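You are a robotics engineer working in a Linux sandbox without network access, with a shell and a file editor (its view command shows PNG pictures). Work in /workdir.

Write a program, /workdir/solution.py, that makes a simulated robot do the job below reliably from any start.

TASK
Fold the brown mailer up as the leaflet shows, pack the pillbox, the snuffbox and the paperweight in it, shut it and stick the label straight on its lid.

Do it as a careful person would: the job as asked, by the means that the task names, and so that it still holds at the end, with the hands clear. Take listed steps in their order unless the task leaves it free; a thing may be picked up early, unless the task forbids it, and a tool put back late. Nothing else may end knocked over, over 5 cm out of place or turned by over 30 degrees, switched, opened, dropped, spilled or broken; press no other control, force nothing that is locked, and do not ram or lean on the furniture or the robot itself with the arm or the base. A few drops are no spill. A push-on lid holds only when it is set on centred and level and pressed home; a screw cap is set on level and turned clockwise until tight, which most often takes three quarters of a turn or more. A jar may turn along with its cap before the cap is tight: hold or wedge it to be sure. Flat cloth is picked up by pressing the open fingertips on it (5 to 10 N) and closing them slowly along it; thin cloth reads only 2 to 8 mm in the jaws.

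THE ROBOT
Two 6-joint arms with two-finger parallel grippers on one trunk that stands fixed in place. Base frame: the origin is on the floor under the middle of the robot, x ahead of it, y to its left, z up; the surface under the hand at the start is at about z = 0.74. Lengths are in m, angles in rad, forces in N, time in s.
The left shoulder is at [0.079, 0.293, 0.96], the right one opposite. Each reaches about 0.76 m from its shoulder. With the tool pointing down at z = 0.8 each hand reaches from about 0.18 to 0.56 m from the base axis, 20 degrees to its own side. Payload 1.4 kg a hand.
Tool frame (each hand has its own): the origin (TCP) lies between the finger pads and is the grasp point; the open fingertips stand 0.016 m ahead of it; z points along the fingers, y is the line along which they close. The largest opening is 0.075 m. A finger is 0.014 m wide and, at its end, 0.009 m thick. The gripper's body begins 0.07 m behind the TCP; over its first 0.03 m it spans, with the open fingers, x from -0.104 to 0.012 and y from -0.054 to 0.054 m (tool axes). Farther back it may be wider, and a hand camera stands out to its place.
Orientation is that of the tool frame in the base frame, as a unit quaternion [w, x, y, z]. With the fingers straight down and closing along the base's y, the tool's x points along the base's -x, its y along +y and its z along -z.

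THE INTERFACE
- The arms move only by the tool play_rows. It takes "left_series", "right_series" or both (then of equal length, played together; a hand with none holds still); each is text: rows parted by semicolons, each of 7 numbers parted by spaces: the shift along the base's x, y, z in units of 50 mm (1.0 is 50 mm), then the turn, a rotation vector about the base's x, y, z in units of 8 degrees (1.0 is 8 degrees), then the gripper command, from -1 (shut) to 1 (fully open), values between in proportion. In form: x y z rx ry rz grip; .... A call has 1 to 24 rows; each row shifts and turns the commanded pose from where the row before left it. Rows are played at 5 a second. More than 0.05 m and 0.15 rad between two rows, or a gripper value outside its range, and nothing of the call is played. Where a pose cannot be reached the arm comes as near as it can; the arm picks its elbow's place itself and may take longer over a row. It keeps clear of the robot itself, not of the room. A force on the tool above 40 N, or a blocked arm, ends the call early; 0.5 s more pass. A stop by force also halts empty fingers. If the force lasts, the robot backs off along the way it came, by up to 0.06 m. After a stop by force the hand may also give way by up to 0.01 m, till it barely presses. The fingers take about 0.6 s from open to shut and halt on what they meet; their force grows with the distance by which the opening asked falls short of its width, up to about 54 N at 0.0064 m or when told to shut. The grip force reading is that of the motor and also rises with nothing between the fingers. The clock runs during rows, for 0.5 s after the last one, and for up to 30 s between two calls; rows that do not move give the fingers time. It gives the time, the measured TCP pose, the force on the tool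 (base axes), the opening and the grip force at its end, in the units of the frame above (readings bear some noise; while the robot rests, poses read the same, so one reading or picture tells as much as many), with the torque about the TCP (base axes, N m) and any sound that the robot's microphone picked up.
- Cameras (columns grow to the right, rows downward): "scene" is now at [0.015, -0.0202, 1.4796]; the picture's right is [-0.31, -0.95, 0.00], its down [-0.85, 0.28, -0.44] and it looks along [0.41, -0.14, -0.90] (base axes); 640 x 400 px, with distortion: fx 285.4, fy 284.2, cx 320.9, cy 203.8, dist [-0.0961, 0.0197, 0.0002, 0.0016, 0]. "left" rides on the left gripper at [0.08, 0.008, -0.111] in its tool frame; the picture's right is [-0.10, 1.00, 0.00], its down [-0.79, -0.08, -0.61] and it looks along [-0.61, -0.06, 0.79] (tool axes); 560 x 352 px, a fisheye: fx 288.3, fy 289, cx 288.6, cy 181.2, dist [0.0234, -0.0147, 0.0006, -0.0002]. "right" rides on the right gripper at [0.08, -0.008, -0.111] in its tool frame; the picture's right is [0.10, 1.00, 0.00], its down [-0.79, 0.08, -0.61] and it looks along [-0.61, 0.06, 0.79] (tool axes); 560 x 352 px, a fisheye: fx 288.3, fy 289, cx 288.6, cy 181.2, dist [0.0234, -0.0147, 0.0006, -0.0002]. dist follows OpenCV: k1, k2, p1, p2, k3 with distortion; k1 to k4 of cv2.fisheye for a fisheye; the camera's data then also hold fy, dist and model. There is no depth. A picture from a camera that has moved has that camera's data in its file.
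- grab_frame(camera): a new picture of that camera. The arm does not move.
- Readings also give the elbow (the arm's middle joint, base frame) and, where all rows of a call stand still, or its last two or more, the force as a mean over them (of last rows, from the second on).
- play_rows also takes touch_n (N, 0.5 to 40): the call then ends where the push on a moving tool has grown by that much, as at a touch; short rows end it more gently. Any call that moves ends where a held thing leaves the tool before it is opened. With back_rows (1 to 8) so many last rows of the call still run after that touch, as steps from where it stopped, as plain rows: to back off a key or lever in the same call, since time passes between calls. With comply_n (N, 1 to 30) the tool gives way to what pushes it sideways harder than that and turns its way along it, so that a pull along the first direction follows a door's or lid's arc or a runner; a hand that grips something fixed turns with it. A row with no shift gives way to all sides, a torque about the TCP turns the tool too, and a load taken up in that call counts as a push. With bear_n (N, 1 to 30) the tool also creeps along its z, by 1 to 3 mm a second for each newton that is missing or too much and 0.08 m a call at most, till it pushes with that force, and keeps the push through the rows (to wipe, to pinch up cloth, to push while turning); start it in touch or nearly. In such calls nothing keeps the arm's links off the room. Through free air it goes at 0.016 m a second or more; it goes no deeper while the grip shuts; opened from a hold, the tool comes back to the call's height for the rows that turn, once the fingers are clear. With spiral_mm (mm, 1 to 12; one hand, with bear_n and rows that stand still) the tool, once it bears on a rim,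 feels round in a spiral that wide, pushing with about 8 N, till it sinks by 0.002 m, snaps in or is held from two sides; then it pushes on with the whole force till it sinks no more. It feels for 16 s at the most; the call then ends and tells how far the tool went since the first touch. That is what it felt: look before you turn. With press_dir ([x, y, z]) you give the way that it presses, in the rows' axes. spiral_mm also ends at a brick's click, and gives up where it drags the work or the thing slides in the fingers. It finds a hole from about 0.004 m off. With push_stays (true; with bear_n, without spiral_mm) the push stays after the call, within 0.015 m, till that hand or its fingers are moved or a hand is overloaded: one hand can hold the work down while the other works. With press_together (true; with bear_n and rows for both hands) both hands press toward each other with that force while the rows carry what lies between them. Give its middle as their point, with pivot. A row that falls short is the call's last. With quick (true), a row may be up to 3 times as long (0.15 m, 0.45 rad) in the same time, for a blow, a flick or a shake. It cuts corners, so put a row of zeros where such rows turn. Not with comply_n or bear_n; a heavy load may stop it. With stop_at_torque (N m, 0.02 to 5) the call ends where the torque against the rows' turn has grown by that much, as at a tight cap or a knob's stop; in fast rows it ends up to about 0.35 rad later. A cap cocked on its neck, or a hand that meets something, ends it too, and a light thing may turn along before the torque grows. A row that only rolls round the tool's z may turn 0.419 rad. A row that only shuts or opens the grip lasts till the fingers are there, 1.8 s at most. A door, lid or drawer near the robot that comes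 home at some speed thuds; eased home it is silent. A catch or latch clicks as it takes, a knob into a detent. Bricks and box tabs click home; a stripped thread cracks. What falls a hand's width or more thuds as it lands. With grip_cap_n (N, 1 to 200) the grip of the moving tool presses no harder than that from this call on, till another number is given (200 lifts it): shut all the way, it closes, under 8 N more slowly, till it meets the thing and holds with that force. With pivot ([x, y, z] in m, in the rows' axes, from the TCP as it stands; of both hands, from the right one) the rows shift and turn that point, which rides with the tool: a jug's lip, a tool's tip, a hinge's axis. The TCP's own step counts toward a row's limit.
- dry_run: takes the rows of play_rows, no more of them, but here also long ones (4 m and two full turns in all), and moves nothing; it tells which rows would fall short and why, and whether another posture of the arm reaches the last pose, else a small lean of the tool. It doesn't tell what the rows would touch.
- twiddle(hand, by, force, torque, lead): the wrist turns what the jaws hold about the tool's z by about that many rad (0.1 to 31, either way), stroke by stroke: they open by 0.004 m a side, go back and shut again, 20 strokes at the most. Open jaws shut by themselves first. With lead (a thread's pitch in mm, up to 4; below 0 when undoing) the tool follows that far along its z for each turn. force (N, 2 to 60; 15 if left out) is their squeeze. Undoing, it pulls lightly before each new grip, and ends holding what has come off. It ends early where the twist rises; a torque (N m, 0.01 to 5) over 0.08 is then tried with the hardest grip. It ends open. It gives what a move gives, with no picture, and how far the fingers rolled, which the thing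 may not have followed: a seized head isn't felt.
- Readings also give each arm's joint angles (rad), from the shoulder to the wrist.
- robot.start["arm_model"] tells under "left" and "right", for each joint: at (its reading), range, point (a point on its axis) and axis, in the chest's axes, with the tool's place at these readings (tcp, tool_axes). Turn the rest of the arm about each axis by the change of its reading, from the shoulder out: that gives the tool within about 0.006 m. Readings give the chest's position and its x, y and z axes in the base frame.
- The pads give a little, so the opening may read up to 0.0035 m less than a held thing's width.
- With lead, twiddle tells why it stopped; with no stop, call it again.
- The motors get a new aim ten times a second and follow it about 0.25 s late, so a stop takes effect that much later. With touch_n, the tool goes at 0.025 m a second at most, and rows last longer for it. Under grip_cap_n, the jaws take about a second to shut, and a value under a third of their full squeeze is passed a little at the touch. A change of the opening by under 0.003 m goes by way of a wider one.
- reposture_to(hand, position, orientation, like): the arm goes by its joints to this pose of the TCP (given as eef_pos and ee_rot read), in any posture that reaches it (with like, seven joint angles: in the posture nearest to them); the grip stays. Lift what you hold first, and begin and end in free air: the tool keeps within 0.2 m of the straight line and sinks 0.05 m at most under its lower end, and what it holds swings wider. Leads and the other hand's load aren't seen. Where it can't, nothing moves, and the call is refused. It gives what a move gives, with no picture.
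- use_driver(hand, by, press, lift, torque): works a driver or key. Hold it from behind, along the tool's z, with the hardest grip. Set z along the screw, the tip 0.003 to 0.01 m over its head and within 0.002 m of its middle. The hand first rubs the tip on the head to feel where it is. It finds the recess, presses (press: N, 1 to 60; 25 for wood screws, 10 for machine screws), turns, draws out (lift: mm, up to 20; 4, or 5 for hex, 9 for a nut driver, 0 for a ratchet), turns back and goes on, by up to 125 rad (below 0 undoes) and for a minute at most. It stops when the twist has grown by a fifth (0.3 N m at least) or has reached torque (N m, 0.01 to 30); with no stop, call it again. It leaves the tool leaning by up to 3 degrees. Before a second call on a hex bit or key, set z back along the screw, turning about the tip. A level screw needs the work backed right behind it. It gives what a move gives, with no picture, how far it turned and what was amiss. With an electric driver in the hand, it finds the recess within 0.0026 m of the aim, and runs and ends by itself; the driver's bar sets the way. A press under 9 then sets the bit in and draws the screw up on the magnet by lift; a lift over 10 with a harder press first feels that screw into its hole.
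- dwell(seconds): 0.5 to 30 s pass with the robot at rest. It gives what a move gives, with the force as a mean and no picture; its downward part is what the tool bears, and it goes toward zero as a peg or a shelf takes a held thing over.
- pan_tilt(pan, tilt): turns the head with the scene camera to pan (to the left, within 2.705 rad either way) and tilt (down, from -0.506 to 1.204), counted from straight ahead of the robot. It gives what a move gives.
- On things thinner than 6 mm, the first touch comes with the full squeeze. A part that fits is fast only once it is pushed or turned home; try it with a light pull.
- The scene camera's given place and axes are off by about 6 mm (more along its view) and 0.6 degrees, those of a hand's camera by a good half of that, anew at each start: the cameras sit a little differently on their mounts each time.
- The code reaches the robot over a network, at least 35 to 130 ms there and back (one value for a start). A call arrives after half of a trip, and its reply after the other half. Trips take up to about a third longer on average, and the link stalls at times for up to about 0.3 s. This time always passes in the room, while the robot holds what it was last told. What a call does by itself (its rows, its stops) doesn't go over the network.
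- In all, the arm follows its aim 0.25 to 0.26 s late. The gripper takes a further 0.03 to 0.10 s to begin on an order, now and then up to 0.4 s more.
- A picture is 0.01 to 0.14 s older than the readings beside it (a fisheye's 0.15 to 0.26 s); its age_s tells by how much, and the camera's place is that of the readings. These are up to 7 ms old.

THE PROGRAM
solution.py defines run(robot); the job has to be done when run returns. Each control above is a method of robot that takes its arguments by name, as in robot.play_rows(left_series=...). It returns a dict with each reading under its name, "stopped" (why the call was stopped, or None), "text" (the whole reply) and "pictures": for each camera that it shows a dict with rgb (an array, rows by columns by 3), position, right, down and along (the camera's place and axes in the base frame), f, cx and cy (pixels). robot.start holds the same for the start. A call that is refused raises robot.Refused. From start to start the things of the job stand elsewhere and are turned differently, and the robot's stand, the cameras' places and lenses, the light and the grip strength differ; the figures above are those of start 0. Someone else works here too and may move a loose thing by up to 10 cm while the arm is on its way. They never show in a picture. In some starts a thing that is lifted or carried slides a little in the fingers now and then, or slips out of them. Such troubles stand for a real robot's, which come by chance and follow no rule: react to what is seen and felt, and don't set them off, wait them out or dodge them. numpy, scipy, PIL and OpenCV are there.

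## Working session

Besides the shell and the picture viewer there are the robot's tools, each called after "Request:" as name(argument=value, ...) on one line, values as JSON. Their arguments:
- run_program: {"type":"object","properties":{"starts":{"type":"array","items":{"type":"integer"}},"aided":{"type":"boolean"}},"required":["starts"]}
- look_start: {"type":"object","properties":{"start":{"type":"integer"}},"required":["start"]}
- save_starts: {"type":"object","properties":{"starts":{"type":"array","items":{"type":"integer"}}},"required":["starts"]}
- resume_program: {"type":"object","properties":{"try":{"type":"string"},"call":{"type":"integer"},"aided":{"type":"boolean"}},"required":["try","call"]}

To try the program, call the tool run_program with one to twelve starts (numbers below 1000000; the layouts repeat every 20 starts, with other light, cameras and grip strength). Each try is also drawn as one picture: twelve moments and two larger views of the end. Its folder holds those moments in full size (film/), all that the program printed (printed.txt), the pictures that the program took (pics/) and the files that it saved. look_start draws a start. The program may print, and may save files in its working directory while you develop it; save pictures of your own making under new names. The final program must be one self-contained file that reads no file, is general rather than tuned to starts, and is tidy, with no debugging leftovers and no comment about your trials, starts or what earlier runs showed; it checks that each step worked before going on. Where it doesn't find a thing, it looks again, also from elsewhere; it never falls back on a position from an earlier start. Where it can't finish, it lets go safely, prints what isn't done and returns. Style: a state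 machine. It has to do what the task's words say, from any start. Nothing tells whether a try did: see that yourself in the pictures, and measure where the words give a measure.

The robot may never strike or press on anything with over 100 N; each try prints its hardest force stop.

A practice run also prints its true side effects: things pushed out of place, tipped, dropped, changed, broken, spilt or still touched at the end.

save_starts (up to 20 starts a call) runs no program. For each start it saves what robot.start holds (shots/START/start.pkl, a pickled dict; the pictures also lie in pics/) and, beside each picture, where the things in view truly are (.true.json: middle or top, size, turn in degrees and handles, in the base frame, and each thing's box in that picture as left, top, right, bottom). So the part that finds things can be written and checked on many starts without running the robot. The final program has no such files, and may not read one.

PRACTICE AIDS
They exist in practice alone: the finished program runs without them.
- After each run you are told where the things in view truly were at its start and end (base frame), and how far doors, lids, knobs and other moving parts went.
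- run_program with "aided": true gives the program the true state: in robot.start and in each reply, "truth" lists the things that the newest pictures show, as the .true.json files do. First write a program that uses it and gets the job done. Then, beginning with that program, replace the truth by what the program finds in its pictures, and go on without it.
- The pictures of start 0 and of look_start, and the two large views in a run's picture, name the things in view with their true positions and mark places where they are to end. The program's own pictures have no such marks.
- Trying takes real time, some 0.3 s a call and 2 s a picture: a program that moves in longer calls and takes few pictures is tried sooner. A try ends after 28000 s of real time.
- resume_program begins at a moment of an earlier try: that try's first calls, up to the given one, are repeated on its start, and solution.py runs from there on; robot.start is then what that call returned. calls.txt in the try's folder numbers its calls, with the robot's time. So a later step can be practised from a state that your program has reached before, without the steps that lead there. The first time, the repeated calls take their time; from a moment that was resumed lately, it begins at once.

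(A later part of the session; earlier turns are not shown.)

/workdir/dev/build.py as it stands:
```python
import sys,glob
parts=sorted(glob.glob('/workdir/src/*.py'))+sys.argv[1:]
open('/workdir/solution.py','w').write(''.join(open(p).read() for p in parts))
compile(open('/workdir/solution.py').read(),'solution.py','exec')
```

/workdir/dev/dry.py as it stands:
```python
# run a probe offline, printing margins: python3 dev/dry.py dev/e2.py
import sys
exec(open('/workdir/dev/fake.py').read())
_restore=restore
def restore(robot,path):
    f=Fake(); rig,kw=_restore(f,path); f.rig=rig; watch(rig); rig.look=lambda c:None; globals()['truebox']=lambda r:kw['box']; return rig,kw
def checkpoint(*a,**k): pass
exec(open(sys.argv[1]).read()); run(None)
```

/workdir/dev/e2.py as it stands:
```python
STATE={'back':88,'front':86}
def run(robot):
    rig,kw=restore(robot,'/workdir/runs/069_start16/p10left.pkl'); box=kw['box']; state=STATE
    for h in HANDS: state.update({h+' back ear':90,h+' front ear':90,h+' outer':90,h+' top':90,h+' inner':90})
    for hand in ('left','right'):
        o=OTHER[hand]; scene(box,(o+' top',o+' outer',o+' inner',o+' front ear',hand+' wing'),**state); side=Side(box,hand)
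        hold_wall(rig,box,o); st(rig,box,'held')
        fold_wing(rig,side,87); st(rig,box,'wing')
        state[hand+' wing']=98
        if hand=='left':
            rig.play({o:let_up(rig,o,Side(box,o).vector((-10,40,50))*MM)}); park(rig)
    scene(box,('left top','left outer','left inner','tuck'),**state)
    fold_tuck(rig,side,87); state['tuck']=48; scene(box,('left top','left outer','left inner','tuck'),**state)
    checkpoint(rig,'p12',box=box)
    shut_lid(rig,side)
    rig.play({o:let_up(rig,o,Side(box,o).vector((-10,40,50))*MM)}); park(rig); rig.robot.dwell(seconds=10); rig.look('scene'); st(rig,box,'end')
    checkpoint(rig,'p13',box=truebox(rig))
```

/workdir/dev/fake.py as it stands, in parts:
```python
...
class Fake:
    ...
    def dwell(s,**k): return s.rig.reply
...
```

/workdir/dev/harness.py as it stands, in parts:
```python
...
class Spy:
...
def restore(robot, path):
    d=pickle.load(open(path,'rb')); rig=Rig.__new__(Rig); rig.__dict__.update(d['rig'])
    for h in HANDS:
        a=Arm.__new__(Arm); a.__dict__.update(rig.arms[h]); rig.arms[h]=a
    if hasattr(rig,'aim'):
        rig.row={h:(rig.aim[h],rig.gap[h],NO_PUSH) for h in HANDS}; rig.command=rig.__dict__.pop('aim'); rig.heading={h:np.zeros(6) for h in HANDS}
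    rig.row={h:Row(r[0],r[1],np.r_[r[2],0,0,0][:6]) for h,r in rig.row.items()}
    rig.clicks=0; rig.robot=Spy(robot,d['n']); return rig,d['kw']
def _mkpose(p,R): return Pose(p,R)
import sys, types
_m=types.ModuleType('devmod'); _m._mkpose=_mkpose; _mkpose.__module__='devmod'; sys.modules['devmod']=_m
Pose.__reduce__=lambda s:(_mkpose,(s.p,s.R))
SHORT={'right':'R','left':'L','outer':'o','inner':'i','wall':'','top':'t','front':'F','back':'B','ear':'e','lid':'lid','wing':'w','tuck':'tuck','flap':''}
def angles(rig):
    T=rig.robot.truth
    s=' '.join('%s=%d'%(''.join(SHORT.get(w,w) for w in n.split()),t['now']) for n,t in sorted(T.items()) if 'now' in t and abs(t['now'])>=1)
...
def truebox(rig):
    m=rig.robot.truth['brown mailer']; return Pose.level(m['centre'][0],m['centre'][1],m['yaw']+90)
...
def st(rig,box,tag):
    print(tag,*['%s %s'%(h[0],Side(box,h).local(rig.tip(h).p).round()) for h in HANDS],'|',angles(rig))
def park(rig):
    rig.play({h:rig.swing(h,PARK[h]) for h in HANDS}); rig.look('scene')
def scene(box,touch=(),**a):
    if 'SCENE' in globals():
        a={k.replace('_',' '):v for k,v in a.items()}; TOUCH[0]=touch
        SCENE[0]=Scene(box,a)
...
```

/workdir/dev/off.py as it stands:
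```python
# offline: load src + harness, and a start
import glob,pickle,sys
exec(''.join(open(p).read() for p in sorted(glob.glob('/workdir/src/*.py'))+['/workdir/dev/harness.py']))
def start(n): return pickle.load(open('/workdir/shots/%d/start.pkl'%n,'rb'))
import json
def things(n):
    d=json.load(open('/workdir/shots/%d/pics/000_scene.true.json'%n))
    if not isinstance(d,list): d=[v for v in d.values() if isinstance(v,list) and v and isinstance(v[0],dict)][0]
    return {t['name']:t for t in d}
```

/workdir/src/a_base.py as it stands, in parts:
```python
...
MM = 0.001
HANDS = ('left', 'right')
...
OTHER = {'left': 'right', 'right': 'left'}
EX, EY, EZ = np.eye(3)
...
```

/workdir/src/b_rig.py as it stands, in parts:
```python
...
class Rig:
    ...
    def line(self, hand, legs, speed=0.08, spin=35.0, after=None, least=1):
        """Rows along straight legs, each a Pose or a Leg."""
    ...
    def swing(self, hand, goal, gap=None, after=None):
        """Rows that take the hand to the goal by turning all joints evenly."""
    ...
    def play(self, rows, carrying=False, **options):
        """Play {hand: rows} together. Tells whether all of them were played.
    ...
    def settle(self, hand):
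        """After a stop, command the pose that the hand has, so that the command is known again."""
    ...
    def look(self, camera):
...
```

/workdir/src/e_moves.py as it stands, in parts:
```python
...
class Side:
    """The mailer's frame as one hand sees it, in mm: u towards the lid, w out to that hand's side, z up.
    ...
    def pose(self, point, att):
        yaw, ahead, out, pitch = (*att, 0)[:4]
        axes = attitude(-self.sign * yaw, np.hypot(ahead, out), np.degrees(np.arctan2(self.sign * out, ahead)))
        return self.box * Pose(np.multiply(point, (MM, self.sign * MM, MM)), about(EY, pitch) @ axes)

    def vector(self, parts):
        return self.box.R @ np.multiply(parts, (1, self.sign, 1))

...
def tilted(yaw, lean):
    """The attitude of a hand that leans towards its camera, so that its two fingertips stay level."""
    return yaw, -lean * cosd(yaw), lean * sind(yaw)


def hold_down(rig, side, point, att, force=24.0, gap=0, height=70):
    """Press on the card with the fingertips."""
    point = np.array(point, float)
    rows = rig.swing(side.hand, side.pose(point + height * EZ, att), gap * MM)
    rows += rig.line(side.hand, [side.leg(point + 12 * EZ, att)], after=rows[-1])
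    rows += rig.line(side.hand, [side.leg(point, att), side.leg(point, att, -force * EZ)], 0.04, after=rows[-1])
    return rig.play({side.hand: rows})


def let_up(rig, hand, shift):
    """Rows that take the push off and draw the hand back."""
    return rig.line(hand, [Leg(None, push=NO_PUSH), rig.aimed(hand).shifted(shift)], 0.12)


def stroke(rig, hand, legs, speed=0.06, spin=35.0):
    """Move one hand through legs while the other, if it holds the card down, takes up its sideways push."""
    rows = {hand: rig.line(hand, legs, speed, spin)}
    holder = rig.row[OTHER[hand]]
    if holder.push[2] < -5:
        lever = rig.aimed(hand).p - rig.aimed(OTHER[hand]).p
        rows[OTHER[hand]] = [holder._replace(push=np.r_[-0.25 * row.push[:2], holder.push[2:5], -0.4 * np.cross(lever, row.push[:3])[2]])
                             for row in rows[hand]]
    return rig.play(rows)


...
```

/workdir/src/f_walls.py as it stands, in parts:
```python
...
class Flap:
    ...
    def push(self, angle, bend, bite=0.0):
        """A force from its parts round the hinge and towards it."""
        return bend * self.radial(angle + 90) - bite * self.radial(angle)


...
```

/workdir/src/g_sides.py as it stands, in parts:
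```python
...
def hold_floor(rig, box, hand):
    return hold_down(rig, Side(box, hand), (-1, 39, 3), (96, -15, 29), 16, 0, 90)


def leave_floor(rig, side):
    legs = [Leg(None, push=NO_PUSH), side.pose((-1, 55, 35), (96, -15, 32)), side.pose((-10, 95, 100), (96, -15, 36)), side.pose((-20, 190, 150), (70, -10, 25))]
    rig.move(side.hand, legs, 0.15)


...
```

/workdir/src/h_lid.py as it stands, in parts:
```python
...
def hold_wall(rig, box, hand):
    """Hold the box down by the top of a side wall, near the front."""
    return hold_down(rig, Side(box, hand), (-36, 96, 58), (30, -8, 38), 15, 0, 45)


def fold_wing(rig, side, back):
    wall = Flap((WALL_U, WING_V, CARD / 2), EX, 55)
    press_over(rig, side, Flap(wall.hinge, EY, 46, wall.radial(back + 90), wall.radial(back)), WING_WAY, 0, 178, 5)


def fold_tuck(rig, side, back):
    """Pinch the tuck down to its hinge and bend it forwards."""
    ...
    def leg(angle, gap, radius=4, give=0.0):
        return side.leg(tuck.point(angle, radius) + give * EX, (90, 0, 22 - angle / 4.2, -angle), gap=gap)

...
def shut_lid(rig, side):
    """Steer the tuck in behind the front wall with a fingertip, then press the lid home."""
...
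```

View /workdir/runs/070_start16/film.png

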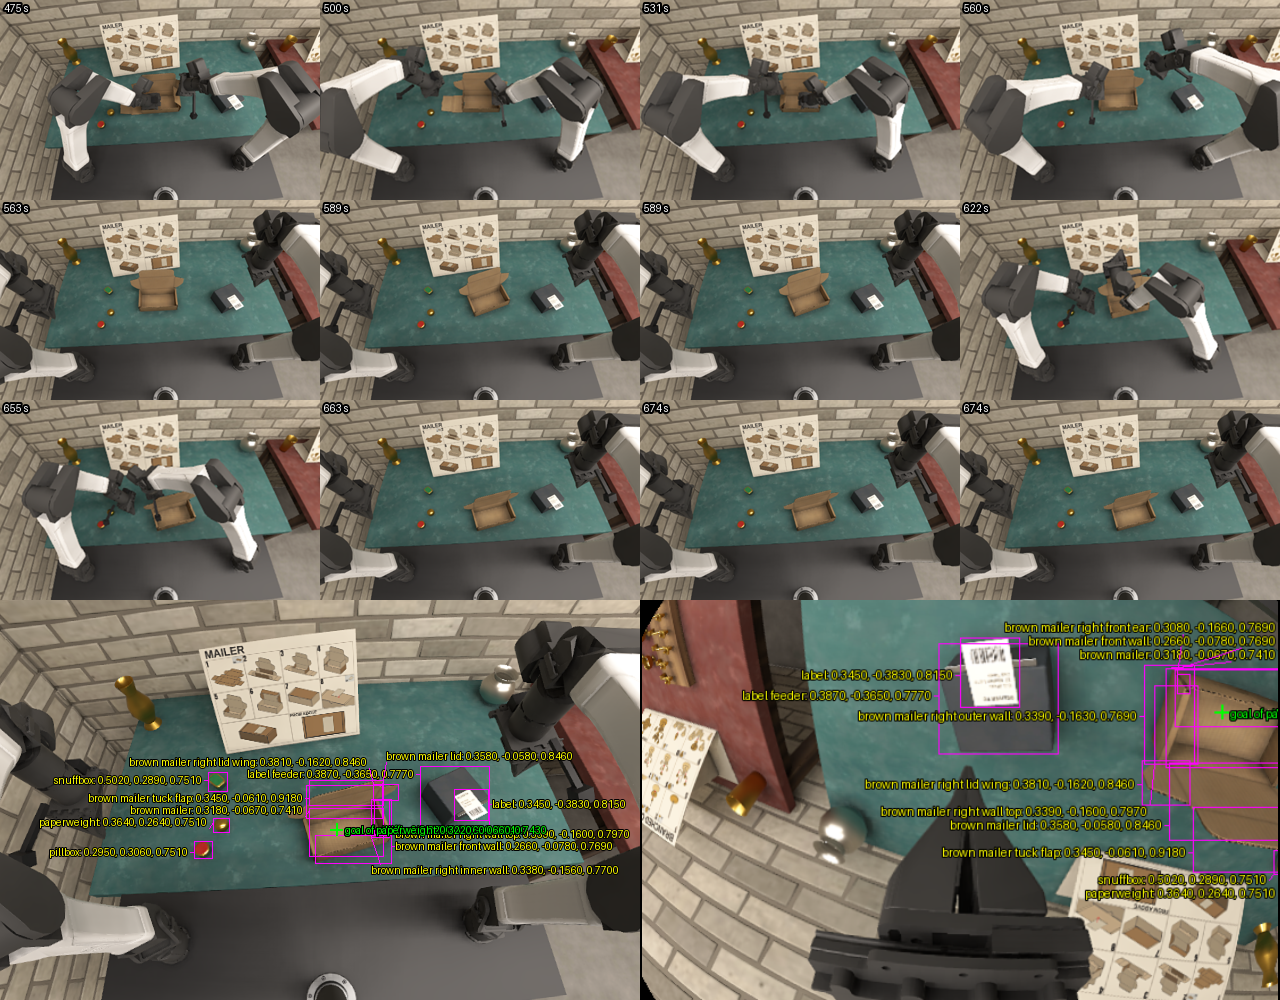

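```bash
cd /workdir; python3 - <<'E'
s=open('dev/harness.py').read()
s=s.replace("""    rig.clicks=0; rig.robot=Spy(robot,d['n']); return rig,d['kw']""","""    rig.clicks=0; rig.robot=Spy(robot,d['n'])
    if robot.start and robot.start.get('clock',0)>0:
        old,rig.reply=rig.reply,robot.start
        if robot.start.get('truth'): rig.robot.truth={t['name'].replace('brown mailer ',''):t for t in robot.start['truth']}
        for h in HANDS:
            off=np.linalg.norm(np.subtract(old[h+'_eef_pos'],rig.reply[h+'_eef_pos']))
            if off>0.003: print('REPLAY OFF',h,off); rig.settle(h)
    return rig,d['kw']""")
open('dev/harness.py','w').write(s)
s=open('dev/e2.py').read()
s=s.replace("box=kw['box']; state=STATE","box=kw['box']; state=STATE; park(rig); box=truebox(rig); st(rig,box,'start')")
open('dev/e2.py','w').write(s)
E
python3 dev/dry.py dev/e2.py | tail -3 | cut -c1-200; python3 dev/build.py dev/harness.py dev/e2.py
```

```text
run<<module>     l.card -1(tip/left top@0/7)
park<run         l.lim 10(j4@10/16) r.lim 9(j4@15/16)
end l [-180.  397.  230.] r [-152.  403.  230.] | 
```

Request:
resume_program(try="069_start16", call=241, aided=true)

```text
start 16: the program ran to its end; ended at 679 s after 45 calls; force stops 0; side effects: none; picture: runs/071_start16/film.png
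truly, at the start (base frame, m): brown mailer middle [0.369, -0.034, 0.741], turned -101.0 degrees; pillbox middle [0.295, 0.306, 0.751], turned -124.0 degrees; brown mailer inside top [0.373, -0.035, 0.743], turned -101.0 degrees; snuffbox middle [0.502, 0.289, 0.751], turned -43.0 degrees; paperweight middle [0.364, 0.264, 0.751], turned -109.0 degrees; label middle [0.346, -0.382, 0.815], turned -68.0 degrees; label feeder middle [0.388, -0.365, 0.777], turned -68.0 degrees; brown mailer left front ear middle [0.316, 0.096, 0.741], turned to -0.0 degrees (shut 90.0, open 0.0); brown mailer left inner wall middle [0.406, 0.149, 0.741], turned to -0.0 degrees (shut 90.0, open 0.0); brown mailer left wall top middle [0.4, 0.12, 0.741], turned to -0.0 degrees (shut 90.0, open 0.0); brown mailer left outer wall middle [0.394, 0.09, 0.741], turned to -0.0 degrees (shut 90.0, open 0.0); brown mailer front wall middle [0.292, -0.018, 0.741], turned to 0.0 degrees (shut 90.0, open 0.0); brown mailer left back ear middle [0.469, 0.066, 0.741], turned to 0.0 degrees (shut 90.0, open 0.0); brown mailer right inner wall middle [0.333, -0.217, 0.741], turned to 0.0 degrees (shut 90.0, open 0.0); brown mailer back wall middle [0.447, -0.049, 0.741], turned to -0.0 degrees (shut 90.0, open 0.0); brown mailer right wall top middle [0.339, -0.188, 0.741], turned to -0.0 degrees (shut 90.0, open 0.0)
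truly, at the end (base frame, m): brown mailer middle [0.327, -0.008, 0.741], turned -125.0 degrees; pillbox middle [0.295, 0.306, 0.751], turned -124.0 degrees; brown mailer inside top [0.33, -0.01, 0.743], turned -125.0 degrees; snuffbox middle [0.502, 0.289, 0.751], turned -43.0 degrees; paperweight middle [0.364, 0.264, 0.751], turned -109.0 degrees; label middle [0.345, -0.383, 0.815], turned -68.0 degrees; label feeder middle [0.387, -0.365, 0.777], turned -68.0 degrees; brown mailer right lid wing middle [0.288, -0.111, 0.842], turned to -1.3 degrees (shut 90.0, open 0.0); brown mailer right wall top middle [0.272, -0.085, 0.797], turned to 85.6 degrees (shut 90.0, open 0.0); brown mailer right back ear middle [0.295, -0.102, 0.767], turned to 89.4 degrees (shut 90.0, open 0.0); brown mailer right outer wall middle [0.27, -0.088, 0.769], turned to 89.5 degrees (shut 90.0, open 0.0); brown mailer right inner wall middle [0.274, -0.082, 0.77], turned to 93.7 degrees (shut 90.0, open 0.0); brown mailer left front ear middle [0.357, 0.088, 0.769], turned to 89.4 degrees (shut 90.0, open 0.0); brown mailer left lid wing middle [0.412, 0.063, 0.842], turned to -0.9 degrees (shut 90.0, open 0.0); brown mailer left wall top middle [0.382, 0.07, 0.797], turned to 87.0 degrees (shut 90.0, open 0.0); brown mailer tuck flap middle [0.323, -0.005, 0.907], turned to 0.3 degrees (shut 90.0, open 0.0)
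truly, parts that move: brown mailer left front ear turns from 90 (shut) to 0 (open) degrees: -0 at the start, -0 to 89.4 on the way, 89.4 at the end; brown mailer left inner wall turns from 90 (shut) to 0 (open) degrees: -0 at the start, -0 to 94.2 on the way, 92.2 at the end; brown mailer left wall top turns from 90 (shut) to 0 (open) degrees: -0 at the start, -0 to 87 on the way, 87 at the end; brown mailer left outer wall turns from 90 (shut) to 0 (open) degrees: -0 at the start, -0 to 90.4 on the way, 89.5 at the end; brown mailer front wall turns from 90 (shut) to 0 (open) degrees: 0 at the start, 0 to 86 on the way, 86 at the end; brown mailer left back ear turns from 90 (shut) to 0 (open) degrees: 0 at the start, 0 to 90.3 on the way, 89.4 at the end; brown mailer right inner wall turns from 90 (shut) to 0 (open) degrees: 0 at the start, 0 to 94.8 on the way, 93.7 at the end; brown mailer back wall turns from 90 (shut) to 0 (open) degrees: -0 at the start, -0 to 91.4 on the way, 91.4 at the end
 LBe=89 Li=94 Llidw=-1 Lo=89 Lt=85 Rlidw=1 Rt=84 tuck=1 | box [358  19 741] -15 t0
pinched l [-77. 128.  15.] r [ 59.  57. 160.] | B=91 F=86 LBe=89 Li=94 Llidw=-1 Lo=89 Lt=85 lid=2 Rlidw=1 tuck=1 | box [357  18 741] -15 t0
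bent l [-74. 129.  15.] r [ 76.  61. 245.] | B=91 F=86 LBe=90 Li=94 Llidw=-1 Lo=90 Lt=85 lid=9 Rlidw=1 tuck=7 | box [366  20 742] -11 t0
off l [-75. 128.  15.] r [ 10.  55. 205.] | B=91 F=86 LBe=89 Li=94 Llidw=-1 Lo=89 Lt=85 lid=7 Rlidw=1 tuck=1 | box [347  -6 741] -19 t0
CHECKPOINT p12 call 266
(0, 44) l [-75. 127.  15.] r [ 39.  -0. 177.] | B=91 F=86 LBe=89 Li=94 Llidw=-1 Lo=89 Lt=85 lid=7 Rlidw=1 tuck=1 | box [347  -6 741] -19 t0
(4, 57) l [-72. 124.  16.] r [ 11.   7. 157.] | B=91 F=86 LBe=89 Li=94 Llidw=-1 Lo=89 Lt=85 lid=7 Rlidw=1 tuck=1 | box [347  -6 741] -19 t0
(12, 72) l [-72. 124.  16.] r [-11.  16. 133.] | B=91 F=86 LBe=89 Li=94 Llidw=-1 Lo=89 Lt=85 lid=9 Rlidw=1 tuck=1 | box [346  -5 743] -19 t1
(25, 90) l [-78. 123.  17.] r [-12.  16. 120.] | B=91 F=86 LBe=89 Li=94 Llidw=-1 Lo=89 Lt=85 lid=12 Rlidw=1 tuck=1 | box [343  -5 744] -19 t3
(42, 104) l [-84. 123.  16.] r [-12.   7. 116.] | B=91 F=86 LBe=89 Li=94 Llidw=-3 Lo=89 Lt=85 lid=25 Rlidw=1 tuck=5 | box [343  -5 741] -19 t0
(54, 113) l [-89. 123.  16.] r [-10.   2. 111.] | B=91 F=86 LBe=89 Li=94 Llidw=-5 Lo=89 Lt=85 lid=36 Rlidw=1 tuck=6 | box [349  -6 741] -22 t0
(62, 115) l [-89. 123.  16.] r [-12.  -3. 105.] | B=91 F=86 LBe=89 Li=93 Llidw=-6 Lo=89 Lt=85 lid=44 Rlidw=1 tuck=6 | box [358  -8 741] -23 t0
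(68, 113) l [-91. 123.  16.] r [-13.  -6. 101.] | B=91 F=86 LBe=89 Li=92 Llidw=-8 Lo=89 Lt=86 lid=49 Rt=84 tuck=6 | box [362  -9 742] -23 t0
(74, 108) l [-91. 123.  16.] r [-13.  -6.  96.] | B=91 F=86 LBe=89 Li=92 Llidw=-11 Lo=89 Lt=87 lid=52 Rt=85 tuck=4 | box [365  -9 742] -23 t0
released l [-89. 126.  15.] r [-35.  -5.  90.] | B=91 F=86 LBe=89 Li=92 Llidw=-13 Lo=89 Lt=87 lid=53 Rt=85 tuck=-3 | box [348 -14 741] -26 t0
above l [-83. 124.  14.] r [-32.   0. 112.] | B=91 F=86 LBe=89 Li=92 Llidw=-1 Lo=89 Lt=87 lid=26 Rlidw=-1 tuck=-1 | box [303   2 741] -34 t0
pressed l [-83. 124.  14.] r [-33.  -3.  72.] | B=91 F=86 LBe=89 Li=92 Llidw=-2 Lo=89 Lt=87 lid=42 Rt=85 tuck=-4 | box [325  -8 742] -28 t0
let up l [-82. 124.  15.] r [-36.   2. 116.] | B=91 F=86 LBe=89 Li=92 Llidw=-1 Lo=89 Lt=87 lid=26 Rlidw=-1 | box [321  -7 741] -25 t0
end l [-180.  392.  230.] r [-167.  408.  230.] | Lt=87 lid=25 RBe=89 Ri=93 Rlidw=-1 Ro=89 Rt=85 | box [327  -8 741] -35 t0
CHECKPOINT p13 call 286
```

```bash
cd /workdir; head -14 runs/071_start16/printed.txt | cut -c1-260
```

```text
REPLAY OFF left 0.011758401251870923
REPLAY OFF right 0.09480770010922106
start l [-178.  392.  231.] r [-166.  406.  231.] | LBe=89 Li=93 Lo=89 Lt=85 Ri=94 Rlidw=1 Ro=89 Rt=84 | box [412   5 741] -1 t0
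held l [-178.  392.  231.] r [-38.  99.  54.] | B=87 F=86 Li=93 RBe=89 Ri=94 Rlidw=1 Ro=89 Rt=84 | box [412   5 742] -1 t0
  top [ 79.3  88.3 141.8] [ 49.2  53.3 113.7] F=86 Llidw=1 Lt=85 lid=2 RBe=89 Ri=94 Rlidw=10 Ro=89 Rt=84 | box [408   8 752] 2 t6
wing l [ -2. 143. 154.] r [-41. 100.  52.] | F=86 LBe=89 Llidw=1 Lt=85 RBe=89 Ri=94 Rlidw=-1 Ro=90 Rt=84 tuck=-1 | box [393  12 744] 10 t3
held l [-12.  94.  75.] r [-166.  409.  231.] | B=91 F=86 LBe=89 Li=94 Lo=89 Lt=85 lid=3 Rt=84 tuck=-1 | box [393 -39 749] 5 t5
  top [ 73.6  68.8 135.1] [ 49.2  53.3 113.7] F=86 LBe=89 Li=94 Llidw=-5 Lo=90 Lt=85 lid=4 Rlidw=1 Rt=84 | box [379  21 743] -3 t1
wing l [-77. 128.  15.] r [ -3. 143. 154.] | B=91 F=86 LBe=89 Li=94 Llidw=-1 Lo=89 Lt=85 Rlidw=1 Rt=84 tuck=1 | box [358  19 741] -15 t0
pinched l [-77. 128.  15.] r [ 59.  57. 160.] | B=91 F=86 LBe=89 Li=94 Llidw=-1 Lo=89 Lt=85 lid=2 Rlidw=1 tuck=1 | box [357  18 741] -15 t0
bent l [-74. 129.  15.] r [ 76.  61. 245.] | B=91 F=86 LBe=90 Li=94 Llidw=-1 Lo=90 Lt=85 lid=9 Rlidw=1 tuck=7 | box [366  20 742] -11 t0
off l [-75. 128.  15.] r [ 10.  55. 205.] | B=91 F=86 LBe=89 Li=94 Llidw=-1 Lo=89 Lt=85 lid=7 Rlidw=1 tuck=1 | box [347  -6 741] -19 t0
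CHECKPOINT p12 call 266
(0, 44) l [-75. 127.  15.] r [ 39.  -0. 177.] | B=91 F=86 LBe=89 Li=94 Llidw=-1 Lo=89 Lt=85 lid=7 Rlidw=1 tuck=1 | box [347  -6 741] -19 t0
```

```bash
cd /workdir; ls runs/071_start16/film; cat runs/071_start16/calls.txt | sed -n 241,256p | tr '\n' ' '; cat dev/geo.py
```

```text
00_563s.png
01_563s.png
02_563s.png
03_566s.png
04_593s.png
05_626s.png
06_626s.png
07_660s.png
08_668s.png
09_679s.png
10_679s.png
11_679s.png
241 563.2 s grab_frame 242 564.0 s reposture_to 243 564.9 s reposture_to 244 566.1 s play_rows 245 566.2 s grab_frame 246 571.2 s play_rows 247 574.9 s play_rows 248 579.8 s play_rows 249 585.4 s dwell 250 588.1 s play_rows 251 590.1 s play_rows 252 593.1 s play_rows 253 593.1 s grab_frame 254 597.9 s play_rows 255 601.5 s play_rows 256 606.2 s play_rows # offline geometry: hands, arms, box, clearances, drawing
exec(open('/workdir/dev/off.py').read())
from scipy.spatial import ConvexHull
S0=start(16); ARMS={h:Arm(h,S0) for h in HANDS}
def boxpts(x,y,z): return np.array([(a,b,c) for a in x for b in y for c in z],float)
def cyl(cx,r,z0,z1): return np.array([(cx+r*np.cos(a),r*np.sin(a),z) for a in np.arange(8)*np.pi/4 for z in (z0,z1)])
class Piece:
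    def __init__(s,pts,step=9):
        s.v=np.array(pts)*MM; h=ConvexHull(s.v); s.eq=np.unique(h.equations.round(6),axis=0); s.tri=h.simplices; s.n=h.equations[:,:3]
        P=[]
        for t in s.tri:
            for a,b in ((0,1),(1,2),(2,0)):
                A,B=s.v[t[a]],s.v[t[b]]; k=int(np.linalg.norm(B-A)/(step*MM))+1
                P+=list(A+(B-A)*np.linspace(0,1,k+1)[:,None])
        P=np.array(P); _,i=np.unique((P/(step*MM*0.8)).round(),axis=0,return_index=True); s.pts=np.vstack([P[i],s.v])
    def sdf(s,P): return (P@s.eq[:,:3].T+s.eq[:,3]).max(axis=1)
_f1=np.vstack([boxpts((-6,6),(0,7),(0,)),boxpts((-22,7),(0,8),(-21,))]); _f2=np.vstack([boxpts((-22,7),(0,8),(-21,)),boxpts((-72,11),(0,28),(-80,-86))])
FING={s:[Piece(f*(1,s,1),6 if f is _f1 else 9) for f in (_f1,_f2)] for s in (1,-1)}
BODY={'body':Piece(boxpts((-104,12),(-54,54),(-86,-116)),12),'motor':Piece(cyl(-44,33,-116,-170),14),'cam':Piece(boxpts((62,98),(-22,22),(-108,-146)),12),'stalk':Piece(boxpts((-15,65),(-8,8),(-130,-146)),14)}
def hand_pieces(pose,gap):
    out=[(n,pose,p) for n,p in BODY.items()]
    for s in (1,-1):
        for k,p in enumerate(FING[s]): out.append((('tip','finger')[k],pose*Pose((0,s*gap/2,0)),p))
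    return out
def links(hand,q):
    _,P,A=ARMS[hand].chain(q); out=[]
    for a,b,r in ((1,2,.042),(2,3,.038),(3,4,.038),(4,5,.035)):
        for t in np.linspace(0,1,7 if a<3 else 3): out.append(np.r_[P[a]+(P[b]-P[a])*t,r])
    d=A[4]*np.sign(A[4]@(P[4]-P[5]))
    out+=[np.r_[P[4]+d*t,0.036] for t in (0.025,0.05)]
    return np.array(out)
def _grid(o):
    c=(o[:,:2]*1000).astype(np.float32); lo,hi=c.min(0),c.max(0)
    G=[(u,v) for u in np.arange(lo[0]+3,hi[0],7) for v in np.arange(lo[1]+3,hi[1],7) if cv2.pointPolygonTest(c,(float(u),float(v)),False)>0]
    for a,b in zip(c,np.roll(c,1,0)): G+=list(a+(b-a)*np.linspace(0,1,int(np.linalg.norm(b-a)/4)+1,endpoint=False)[:,None])
    return np.c_[G,[1.4]*len(G)]*MM
GRID={n:_grid(p.outline) for n,p in PANELS.items()}
class Scene:
    def __init__(s,box,angles):
        s.box,s.angles=box,angles; s.poses=panel_poses(box,angles)
        s.pts=np.vstack([s.poses[n].apply(g) for n,g in GRID.items()]); s.own=np.concatenate([[n]*len(g) for n,g in GRID.items()])
        s.up=s.pts[:,2]>TABLE_Z+0.004
def block_d(P): return np.maximum(P[:,0]-0.15,P[:,2]-0.84)
def clear(hand,pose,gap,scene,touch=(),q=None,other=None):
    "dict of clearances in mm; touch = panels the tips may touch"
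    out={}
    q,miss=ARMS[hand].solve(pose,ARMS[hand].home if q is None else q,true=False)
    lim=ARMS[hand].limits; out['reach']=(-miss*1000-5 if miss>1e-3 else np.degrees(np.minimum(q-lim[:,0],lim[:,1]-q).min()),'j%d'%(np.minimum(q-lim[:,0],lim[:,1]-q).argmin()+1))
    pcs=hand_pieces(pose,gap); L=links(hand,q)
    P,own=scene.pts[scene.up],scene.own[scene.up]; free=~np.isin(own,list(touch)); best=(99,'')
    for n,T,p in pcs:
        sel=free if n=='tip' else slice(None)
        if len(P[sel]):
            d=p.sdf(T.local(P[sel]))*1000-1.4
            if n=='finger': d=d+np.where(free,0,4)
            i=d.argmin(); best=min(best,(d[i],n+'/'+own[sel][i]))
    if len(P):
        d=(np.linalg.norm(P[::3,None]-L[:,:3],axis=2)-L[:,3]).min()*1000; best=min(best,(d,'link'))
    out['card']=best
    out['table']=min(((T.apply(p.v)[:,2].min()-TABLE_Z)*1000,n) for n,T,p in pcs if n not in('tip','finger'))
    out['block']=min(min((block_d(T.apply(p.pts)).min()*1000-12,n) for n,T,p in pcs),((block_d(L[7:,:3])-L[7:,3]).min()*1000-12,'link'))
    if other is not None:
        oh,opose,ogap,oq=other; opcs=hand_pieces(opose,ogap); OL=links(oh,oq); OP=np.vstack([T.apply(p.pts) for n,T,p in opcs]); MP=np.vstack([T.apply(p.pts) for n,T,p in pcs])
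        b=min((p.sdf(T.local(OP)).min()*1000,n) for n,T,p in pcs)
        b=min(b,((np.linalg.norm(L[:,None,:3]-OL[:,:3],axis=2)-L[:,None,3]-OL[:,3]).min()*1000,'links'))
        b=min(b,((np.linalg.norm(OP[::2,None]-L[:,:3],axis=2)-L[:,3]).min()*1000,'link'),((np.linalg.norm(MP[::2,None]-OL[:,:3],axis=2)-OL[:,3]).min()*1000,'olink'))
        out['other']=(b[0]-15,b[1])
    return out,q
def fmt(c): return ' '.join('%s %d(%s)'%(k,v[0],v[1]) for k,v in c.items())
def draw(scene,hands,az,el,size=420,scale=850,centre=None):
    d=np.array([cosd(el)*cosd(az),cosd(el)*sind(az),-sind(el)]); r=np.array([sind(az),-cosd(az),0]); dn=np.cross(d,r)
    c=scene.box.apply((0.02,0,0.08)) if centre is None else centre
    im=np.full((size,size,3),235,np.uint8); zb=np.full((size,size),1e9)
    def tri(V,col):
        X=np.c_[(V-c)@r*scale+size/2,(V-c)@dn*scale+size/2]; Z=(V-c)@d
        m=np.zeros((size,size),np.uint8); cv2.fillPoly(m,[np.round(X).astype(np.int32)],1); yy,xx=np.nonzero(m)
        if not len(xx): return
        k=np.linalg.lstsq(np.c_[X,np.ones(len(X))],Z,rcond=None)[0]; z=np.clip(k[0]*xx+k[1]*yy+k[2],Z.min(),Z.max()); ok=z<zb[yy,xx]
        zb[yy[ok],xx[ok]]=z[ok]; im[yy[ok],xx[ok]]=col
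    tri(np.array([(0.17,-.5,.739),(0.7,-.5,.739),(0.7,.5,.739),(0.17,.5,.739)]),(150,190,180))
    for i,(n,p) in enumerate(PANELS.items()):
        T=scene.poses[n]; tri(T.apply(p.outline),np.array([225,180,110])*(0.6+0.3*abs(T.R[:,2]@unit((0.3,0.5,0.8)))+0.04*(i%3)))
    for h,pose,gap,q in hands:
        col=np.array((90,90,220) if h=='left' else (220,80,80))
        for n,T,p in hand_pieces(pose,gap):
            for t,nn in zip(p.tri,p.n):
                if (T.R@nn)@d<0: tri(T.apply(p.v[t]),col*(0.45+0.55*abs((T.R@nn)@unit((0.3,0.5,0.8)))))
        P=ARMS[h].chain(q)[1]; X=np.c_[(P-c)@r*scale+size/2,(P-c)@dn*scale+size/2]; cv2.polylines(im,[X.astype(np.int32)],False,col.tolist(),2)
    return im
def sheet(frames,name='/workdir/v/geo.png',views=((0,30),(90,3),(0,89))):
    cv2.imwrite(name,np.vstack([np.hstack([draw(s,h,*v,size=330,scale=680) for s,h in frames]) for v in views])[...,::-1])
```

View /workdir/runs/071_start16/film.png

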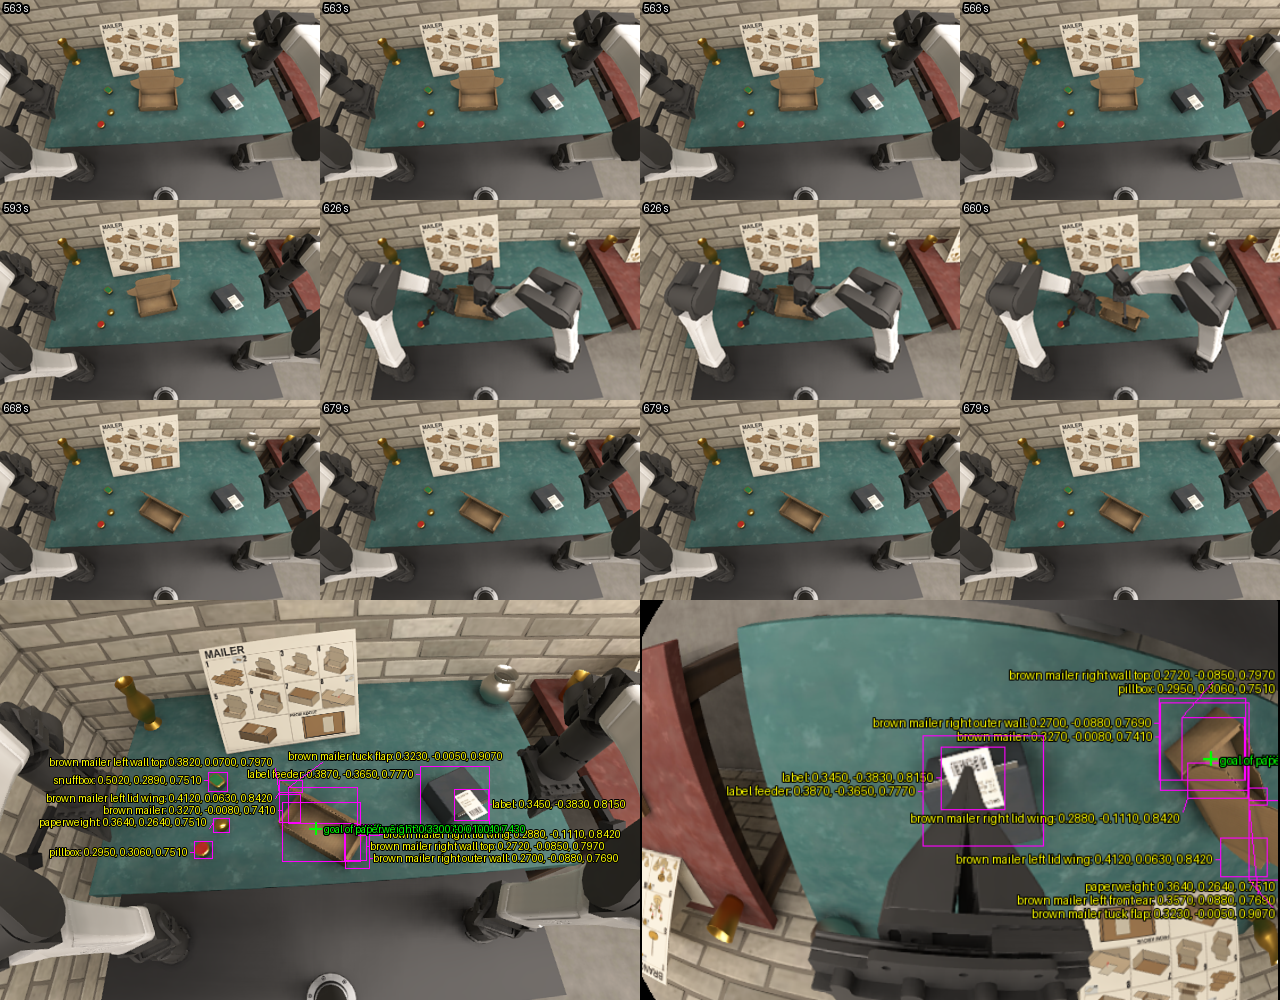

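```bash
cd /workdir; python3 - <<'E'
s=open('src/h_lid.py').read()
s=s.replace('''    """Hold the box down by the top of a side wall, near the front."""
    return hold_down(rig, Side(box, hand), (-36, 96, 58), (30, -8, 38), 15, 0, 45)''','''    """Hold the box down with both open fingers laid over the top edge of a side wall."""
    return hold_down(rig, Side(box, hand), (-6, 96, 58), tilted(90, 56), 18, 56, 35)''')
open('src/h_lid.py','w').write(s)
open('dev/e2.py','w').write('''STATE={'back':88,'front':86}
def run(robot):
    rig,kw=restore(robot,'/workdir/runs/069_start16/p10left.pkl'); box=kw['box']; state=STATE; park(rig); box=truebox(rig); st(rig,box,'start')
    for h in HANDS: state.update({h+' back ear':90,h+' front ear':90,h+' outer':90,h+' top':90,h+' inner':90})
    for hand in ('left','right'):
        o=OTHER[hand]; scene(box,(),**state); side=Side(box,hand)
        hold_floor(rig,box,o); st(rig,box,'held')
        scene(box,(hand+' wing',),**state)
        fold_wing(rig,side,87); st(rig,box,'wing')
        state[hand+' wing']=98; scene(box,(),**state)
        if hand=='left':
            leave_floor(rig,Side(box,o)); park(rig)
    checkpoint(rig,'p11',box=box)
    scene(box,('tuck',),**state)
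    fold_tuck(rig,side,87); state['tuck']=48; scene(box,(),**state)
    leave_floor(rig,Side(box,o)); park(rig); box=truebox(rig); side=Side(box,hand)
    checkpoint(rig,'p12',box=box)
    scene(box,('left top','left outer','left inner','tuck'),**state)
    hold_wall(rig,box,o); st(rig,box,'held')
    shut_lid(rig,side)
    rig.play({o:let_up(rig,o,Side(box,o).vector((-10,40,50))*MM)}); park(rig); rig.robot.dwell(seconds=10); rig.look('scene'); st(rig,box,'end')
    checkpoint(rig,'p13',box=truebox(rig))
''')
E
python3 dev/dry.py dev/e2.py | grep -E 'real|other|card|block|table|lim|Fail|Err' | uniq | cut -c1-200
```

```text
park<run         l.lim 10(j4@0/1) r.lim 9(j4@0/1)
hold_down<hold_floo r.card 1(body/front@22/26)
stroke<press_ove l.card 0(tip/lid@19/20) r.card 1(body/front@0/20) real 15(cam@19/20)
stroke<press_ove l.card 6(tip/lid@0/10) r.card 1(body/front@0/10) real 22(cam@0/10)
move<leave_flo   r.card 1(body/front@0/14)
park<run         l.lim 10(j4@10/11) r.lim 9(j4@10/11)
hold_down<hold_floo l.card -16(body/left wing@20/27)
stroke<press_ove r.card 0(tip/lid@19/20) l.card -15(body/left wing@0/20) real 22(body@19/20)
stroke<press_ove r.card 6(tip/lid@0/10) l.card -15(body/left wing@0/10)
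move<fold_tuck   r.card 0(tip/lid@0/1)
grip<fold_tuck   r.card 0(tip/lid@0/1)
move<fold_tuck   r.card -4(tip/lid@14/16) other -32(link@15/16) real -18(link@15/16)
move<fold_tuck   r.card -4(tip/lid@2/7) other -25(link@0/7) real -17(link@0/7)
grip<fold_tuck   r.card 2(finger/tuck@0/1) other 13(link@0/1) real -3(link@0/1)
move<fold_tuck   r.card 10(finger/tuck@0/5) other 22(link@0/5) real 8(link@0/5)
move<leave_flo   l.card -15(body/left wing@0/14) other 24(body@6/14)
park<run         l.lim 10(j4@12/17) r.lim 9(j4@16/17)
hold_down<hold_wall l.card 1(tip/left front ear@20/25)
shut_lid<run     r.lim 11(j4@0/18)
stroke<shut_lid  r.card 5(finger/tuck@1/2) l.card -2(tip/left outer@0/2)
stroke<shut_lid  r.card 8(finger/tuck@1/2) l.card -2(tip/left outer@0/2)
stroke<shut_lid  l.card -2(tip/left outer@0/2)
stroke<shut_lid  r.card 5(tip/lid@0/3) l.card -2(tip/left outer@0/3)
stroke<shut_lid  r.card 0(tip/lid@0/3) l.card -2(tip/left outer@0/3)
stroke<shut_lid  r.card 1(tip/lid@0/2) l.card -2(tip/left outer@0/2)
stroke<shut_lid  r.card 4(tip/lid@0/1) l.card -2(tip/left outer@0/1)
stroke<shut_lid  r.card -2(tip/front@0/1) l.card -2(tip/left outer@0/1)
stroke<shut_lid  r.block 4(cam@1/2) r.card -1(tip/front@0/2) l.card -2(tip/left outer@0/2)
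move<shut_lid    r.block 4(cam@0/7) r.card 10(tip/lid@0/7)
stroke<shut_lid  r.card -6(finger/lid@8/10) l.card -2(tip/left outer@0/10)
shut_lid<run     r.card -6(finger/lid@0/6)
run<<module>     l.card -2(tip/left outer@0/8)
park<run         l.lim 10(j4@15/16) r.lim 9(j4@15/16)
```

```bash
cd /workdir; python3 - <<'E'
s=open('src/h_lid.py').read()
s=s.replace('''hold_down(rig, Side(box, hand), (-6, 96, 58), tilted(90, 56), 18, 56, 35)''','''hold_down(rig, Side(box, hand), (-12, 94.5, 60), tilted(90, 56), (0, -5, -18), 54, 35)''')
open('src/h_lid.py','w').write(s)
s=open('src/e_moves.py').read()
s=s.replace('''    point = np.array(point, float)
    rows = rig.swing(side.hand, side.pose(point + height''','''    point, push = np.array(point, float), -force * EZ if np.isscalar(force) else force
    rows = rig.swing(side.hand, side.pose(point + height''').replace("side.leg(point, att, -force * EZ)], 0.04","side.leg(point, att, push)], 0.04")
s=s.replace('''        rows[OTHER[hand]] = [holder._replace(push=np.r_[-0.25 * row.push[:2], holder.push[2:5], -0.4 * np.cross(lever, row.push[:3])[2]])
                             for row in rows[hand]]
''','''        change = [row.push[:3] - before for row in rows[hand]]
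        rows[OTHER[hand]] = [holder._replace(push=holder.push - np.r_[0.25 * c[:2], 0, 0, 0, 0.4 * np.cross(lever, c)[2]]) for c in change]
''').replace('''    rows = {hand: rig.line(hand, legs, speed, spin)}
    holder = rig.row[OTHER[hand]]''','''    rows = {hand: rig.line(hand, legs, speed, spin)}
    holder, before = rig.row[OTHER[hand]], rig.row[hand].push[:3]''')
open('src/e_moves.py','w').write(s)
open('dev/e2.py','w').write('''STATE={'back':88,'front':86}
def run(robot):
    rig,kw=restore(robot,'/workdir/runs/069_start16/p10left.pkl'); box=kw['box']; state=STATE; park(rig); box=truebox(rig); st(rig,box,'start')
    for h in HANDS: state.update({h+' back ear':90,h+' front ear':90,h+' outer':90,h+' top':90,h+' inner':90})
    for hand in ('left','right'):
        o=OTHER[hand]; W=(o+' top',o+' outer',o+' inner',o+' front ear',o+' back ear'); scene(box,W,**state); side=Side(box,hand)
        hold_wall(rig,box,o); st(rig,box,'held')
        scene(box,W+(hand+' wing',),**state)
        fold_wing(rig,side,87); st(rig,box,'wing')
        state[hand+' wing']=98; scene(box,W,**state)
        if hand=='left':
            rig.play({o:let_up(rig,o,Side(box,o).vector((-10,40,50))*MM)}); park(rig); box=truebox(rig)
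    checkpoint(rig,'p11',box=box)
    scene(box,W+('tuck',),**state)
    fold_tuck(rig,side,87); state['tuck']=48; scene(box,W+('tuck',),**state)
    checkpoint(rig,'p12',box=box)
    shut_lid(rig,side)
    rig.play({o:let_up(rig,o,Side(box,o).vector((-10,40,50))*MM)}); park(rig); rig.robot.dwell(seconds=10); rig.look('scene'); st(rig,box,'end')
    checkpoint(rig,'p13',box=truebox(rig))
''')
E
python3 dev/dry.py dev/e2.py | grep -E 'real|other|card|block|table|lim|Fail|Err' | uniq | cut -c1-200;  python3 dev/build.py dev/harness.py dev/e2.py
```

```text
park<run         l.lim 10(j4@0/1) r.lim 9(j4@0/1)
hold_down<hold_wall r.card 7(tip/front@20/25)
stroke<press_ove l.card 0(tip/lid@19/20) r.card 7(tip/front@0/20)
stroke<press_ove l.card 6(tip/lid@0/10) r.card 7(tip/front@0/10)
run<<module>     r.card 7(tip/front@0/8)
park<run         l.lim 10(j4@10/15) r.lim 9(j4@14/15)
hold_down<hold_wall l.card 7(tip/left wing@16/25)
stroke<press_ove r.card 0(tip/lid@19/20) l.card 7(tip/front@0/20)
stroke<press_ove r.card 6(tip/lid@0/10) l.card 7(tip/front@0/10)
move<fold_tuck   r.card 0(tip/lid@0/1)
grip<fold_tuck   r.card 0(tip/lid@0/1)
move<fold_tuck   r.card -4(tip/lid@14/16)
move<fold_tuck   r.card -4(tip/lid@2/7)
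grip<fold_tuck   r.card 2(finger/tuck@0/1)
move<fold_tuck   r.card 10(finger/tuck@0/5)
stroke<shut_lid  r.card 5(finger/tuck@1/2) l.card -2(tip/left outer@0/2)
stroke<shut_lid  r.card 8(finger/tuck@1/2) l.card -2(tip/left outer@0/2)
stroke<shut_lid  l.card -2(tip/left outer@0/2)
stroke<shut_lid  r.card 5(tip/lid@0/3) l.card -2(tip/left outer@0/3)
stroke<shut_lid  r.card 0(tip/lid@0/3) l.card -2(tip/left outer@0/3)
stroke<shut_lid  r.card 1(tip/lid@0/2) l.card -2(tip/left outer@0/2)
stroke<shut_lid  r.card 4(tip/lid@0/1) l.card -2(tip/left outer@0/1)
stroke<shut_lid  r.card -2(tip/front@0/1) l.card -2(tip/left outer@0/1)
stroke<shut_lid  r.block 4(cam@1/2) r.card -1(tip/front@0/2) l.card -2(tip/left outer@0/2)
move<shut_lid    r.block 4(cam@0/7) r.card 10(tip/lid@0/7)
stroke<shut_lid  r.card -6(finger/lid@8/10) l.card -2(tip/left outer@0/10)
shut_lid<run     r.card -6(finger/lid@0/6)
run<<module>     l.card -2(tip/left outer@0/8)
park<run         l.lim 10(j4@15/16) r.lim 9(j4@15/16)
```

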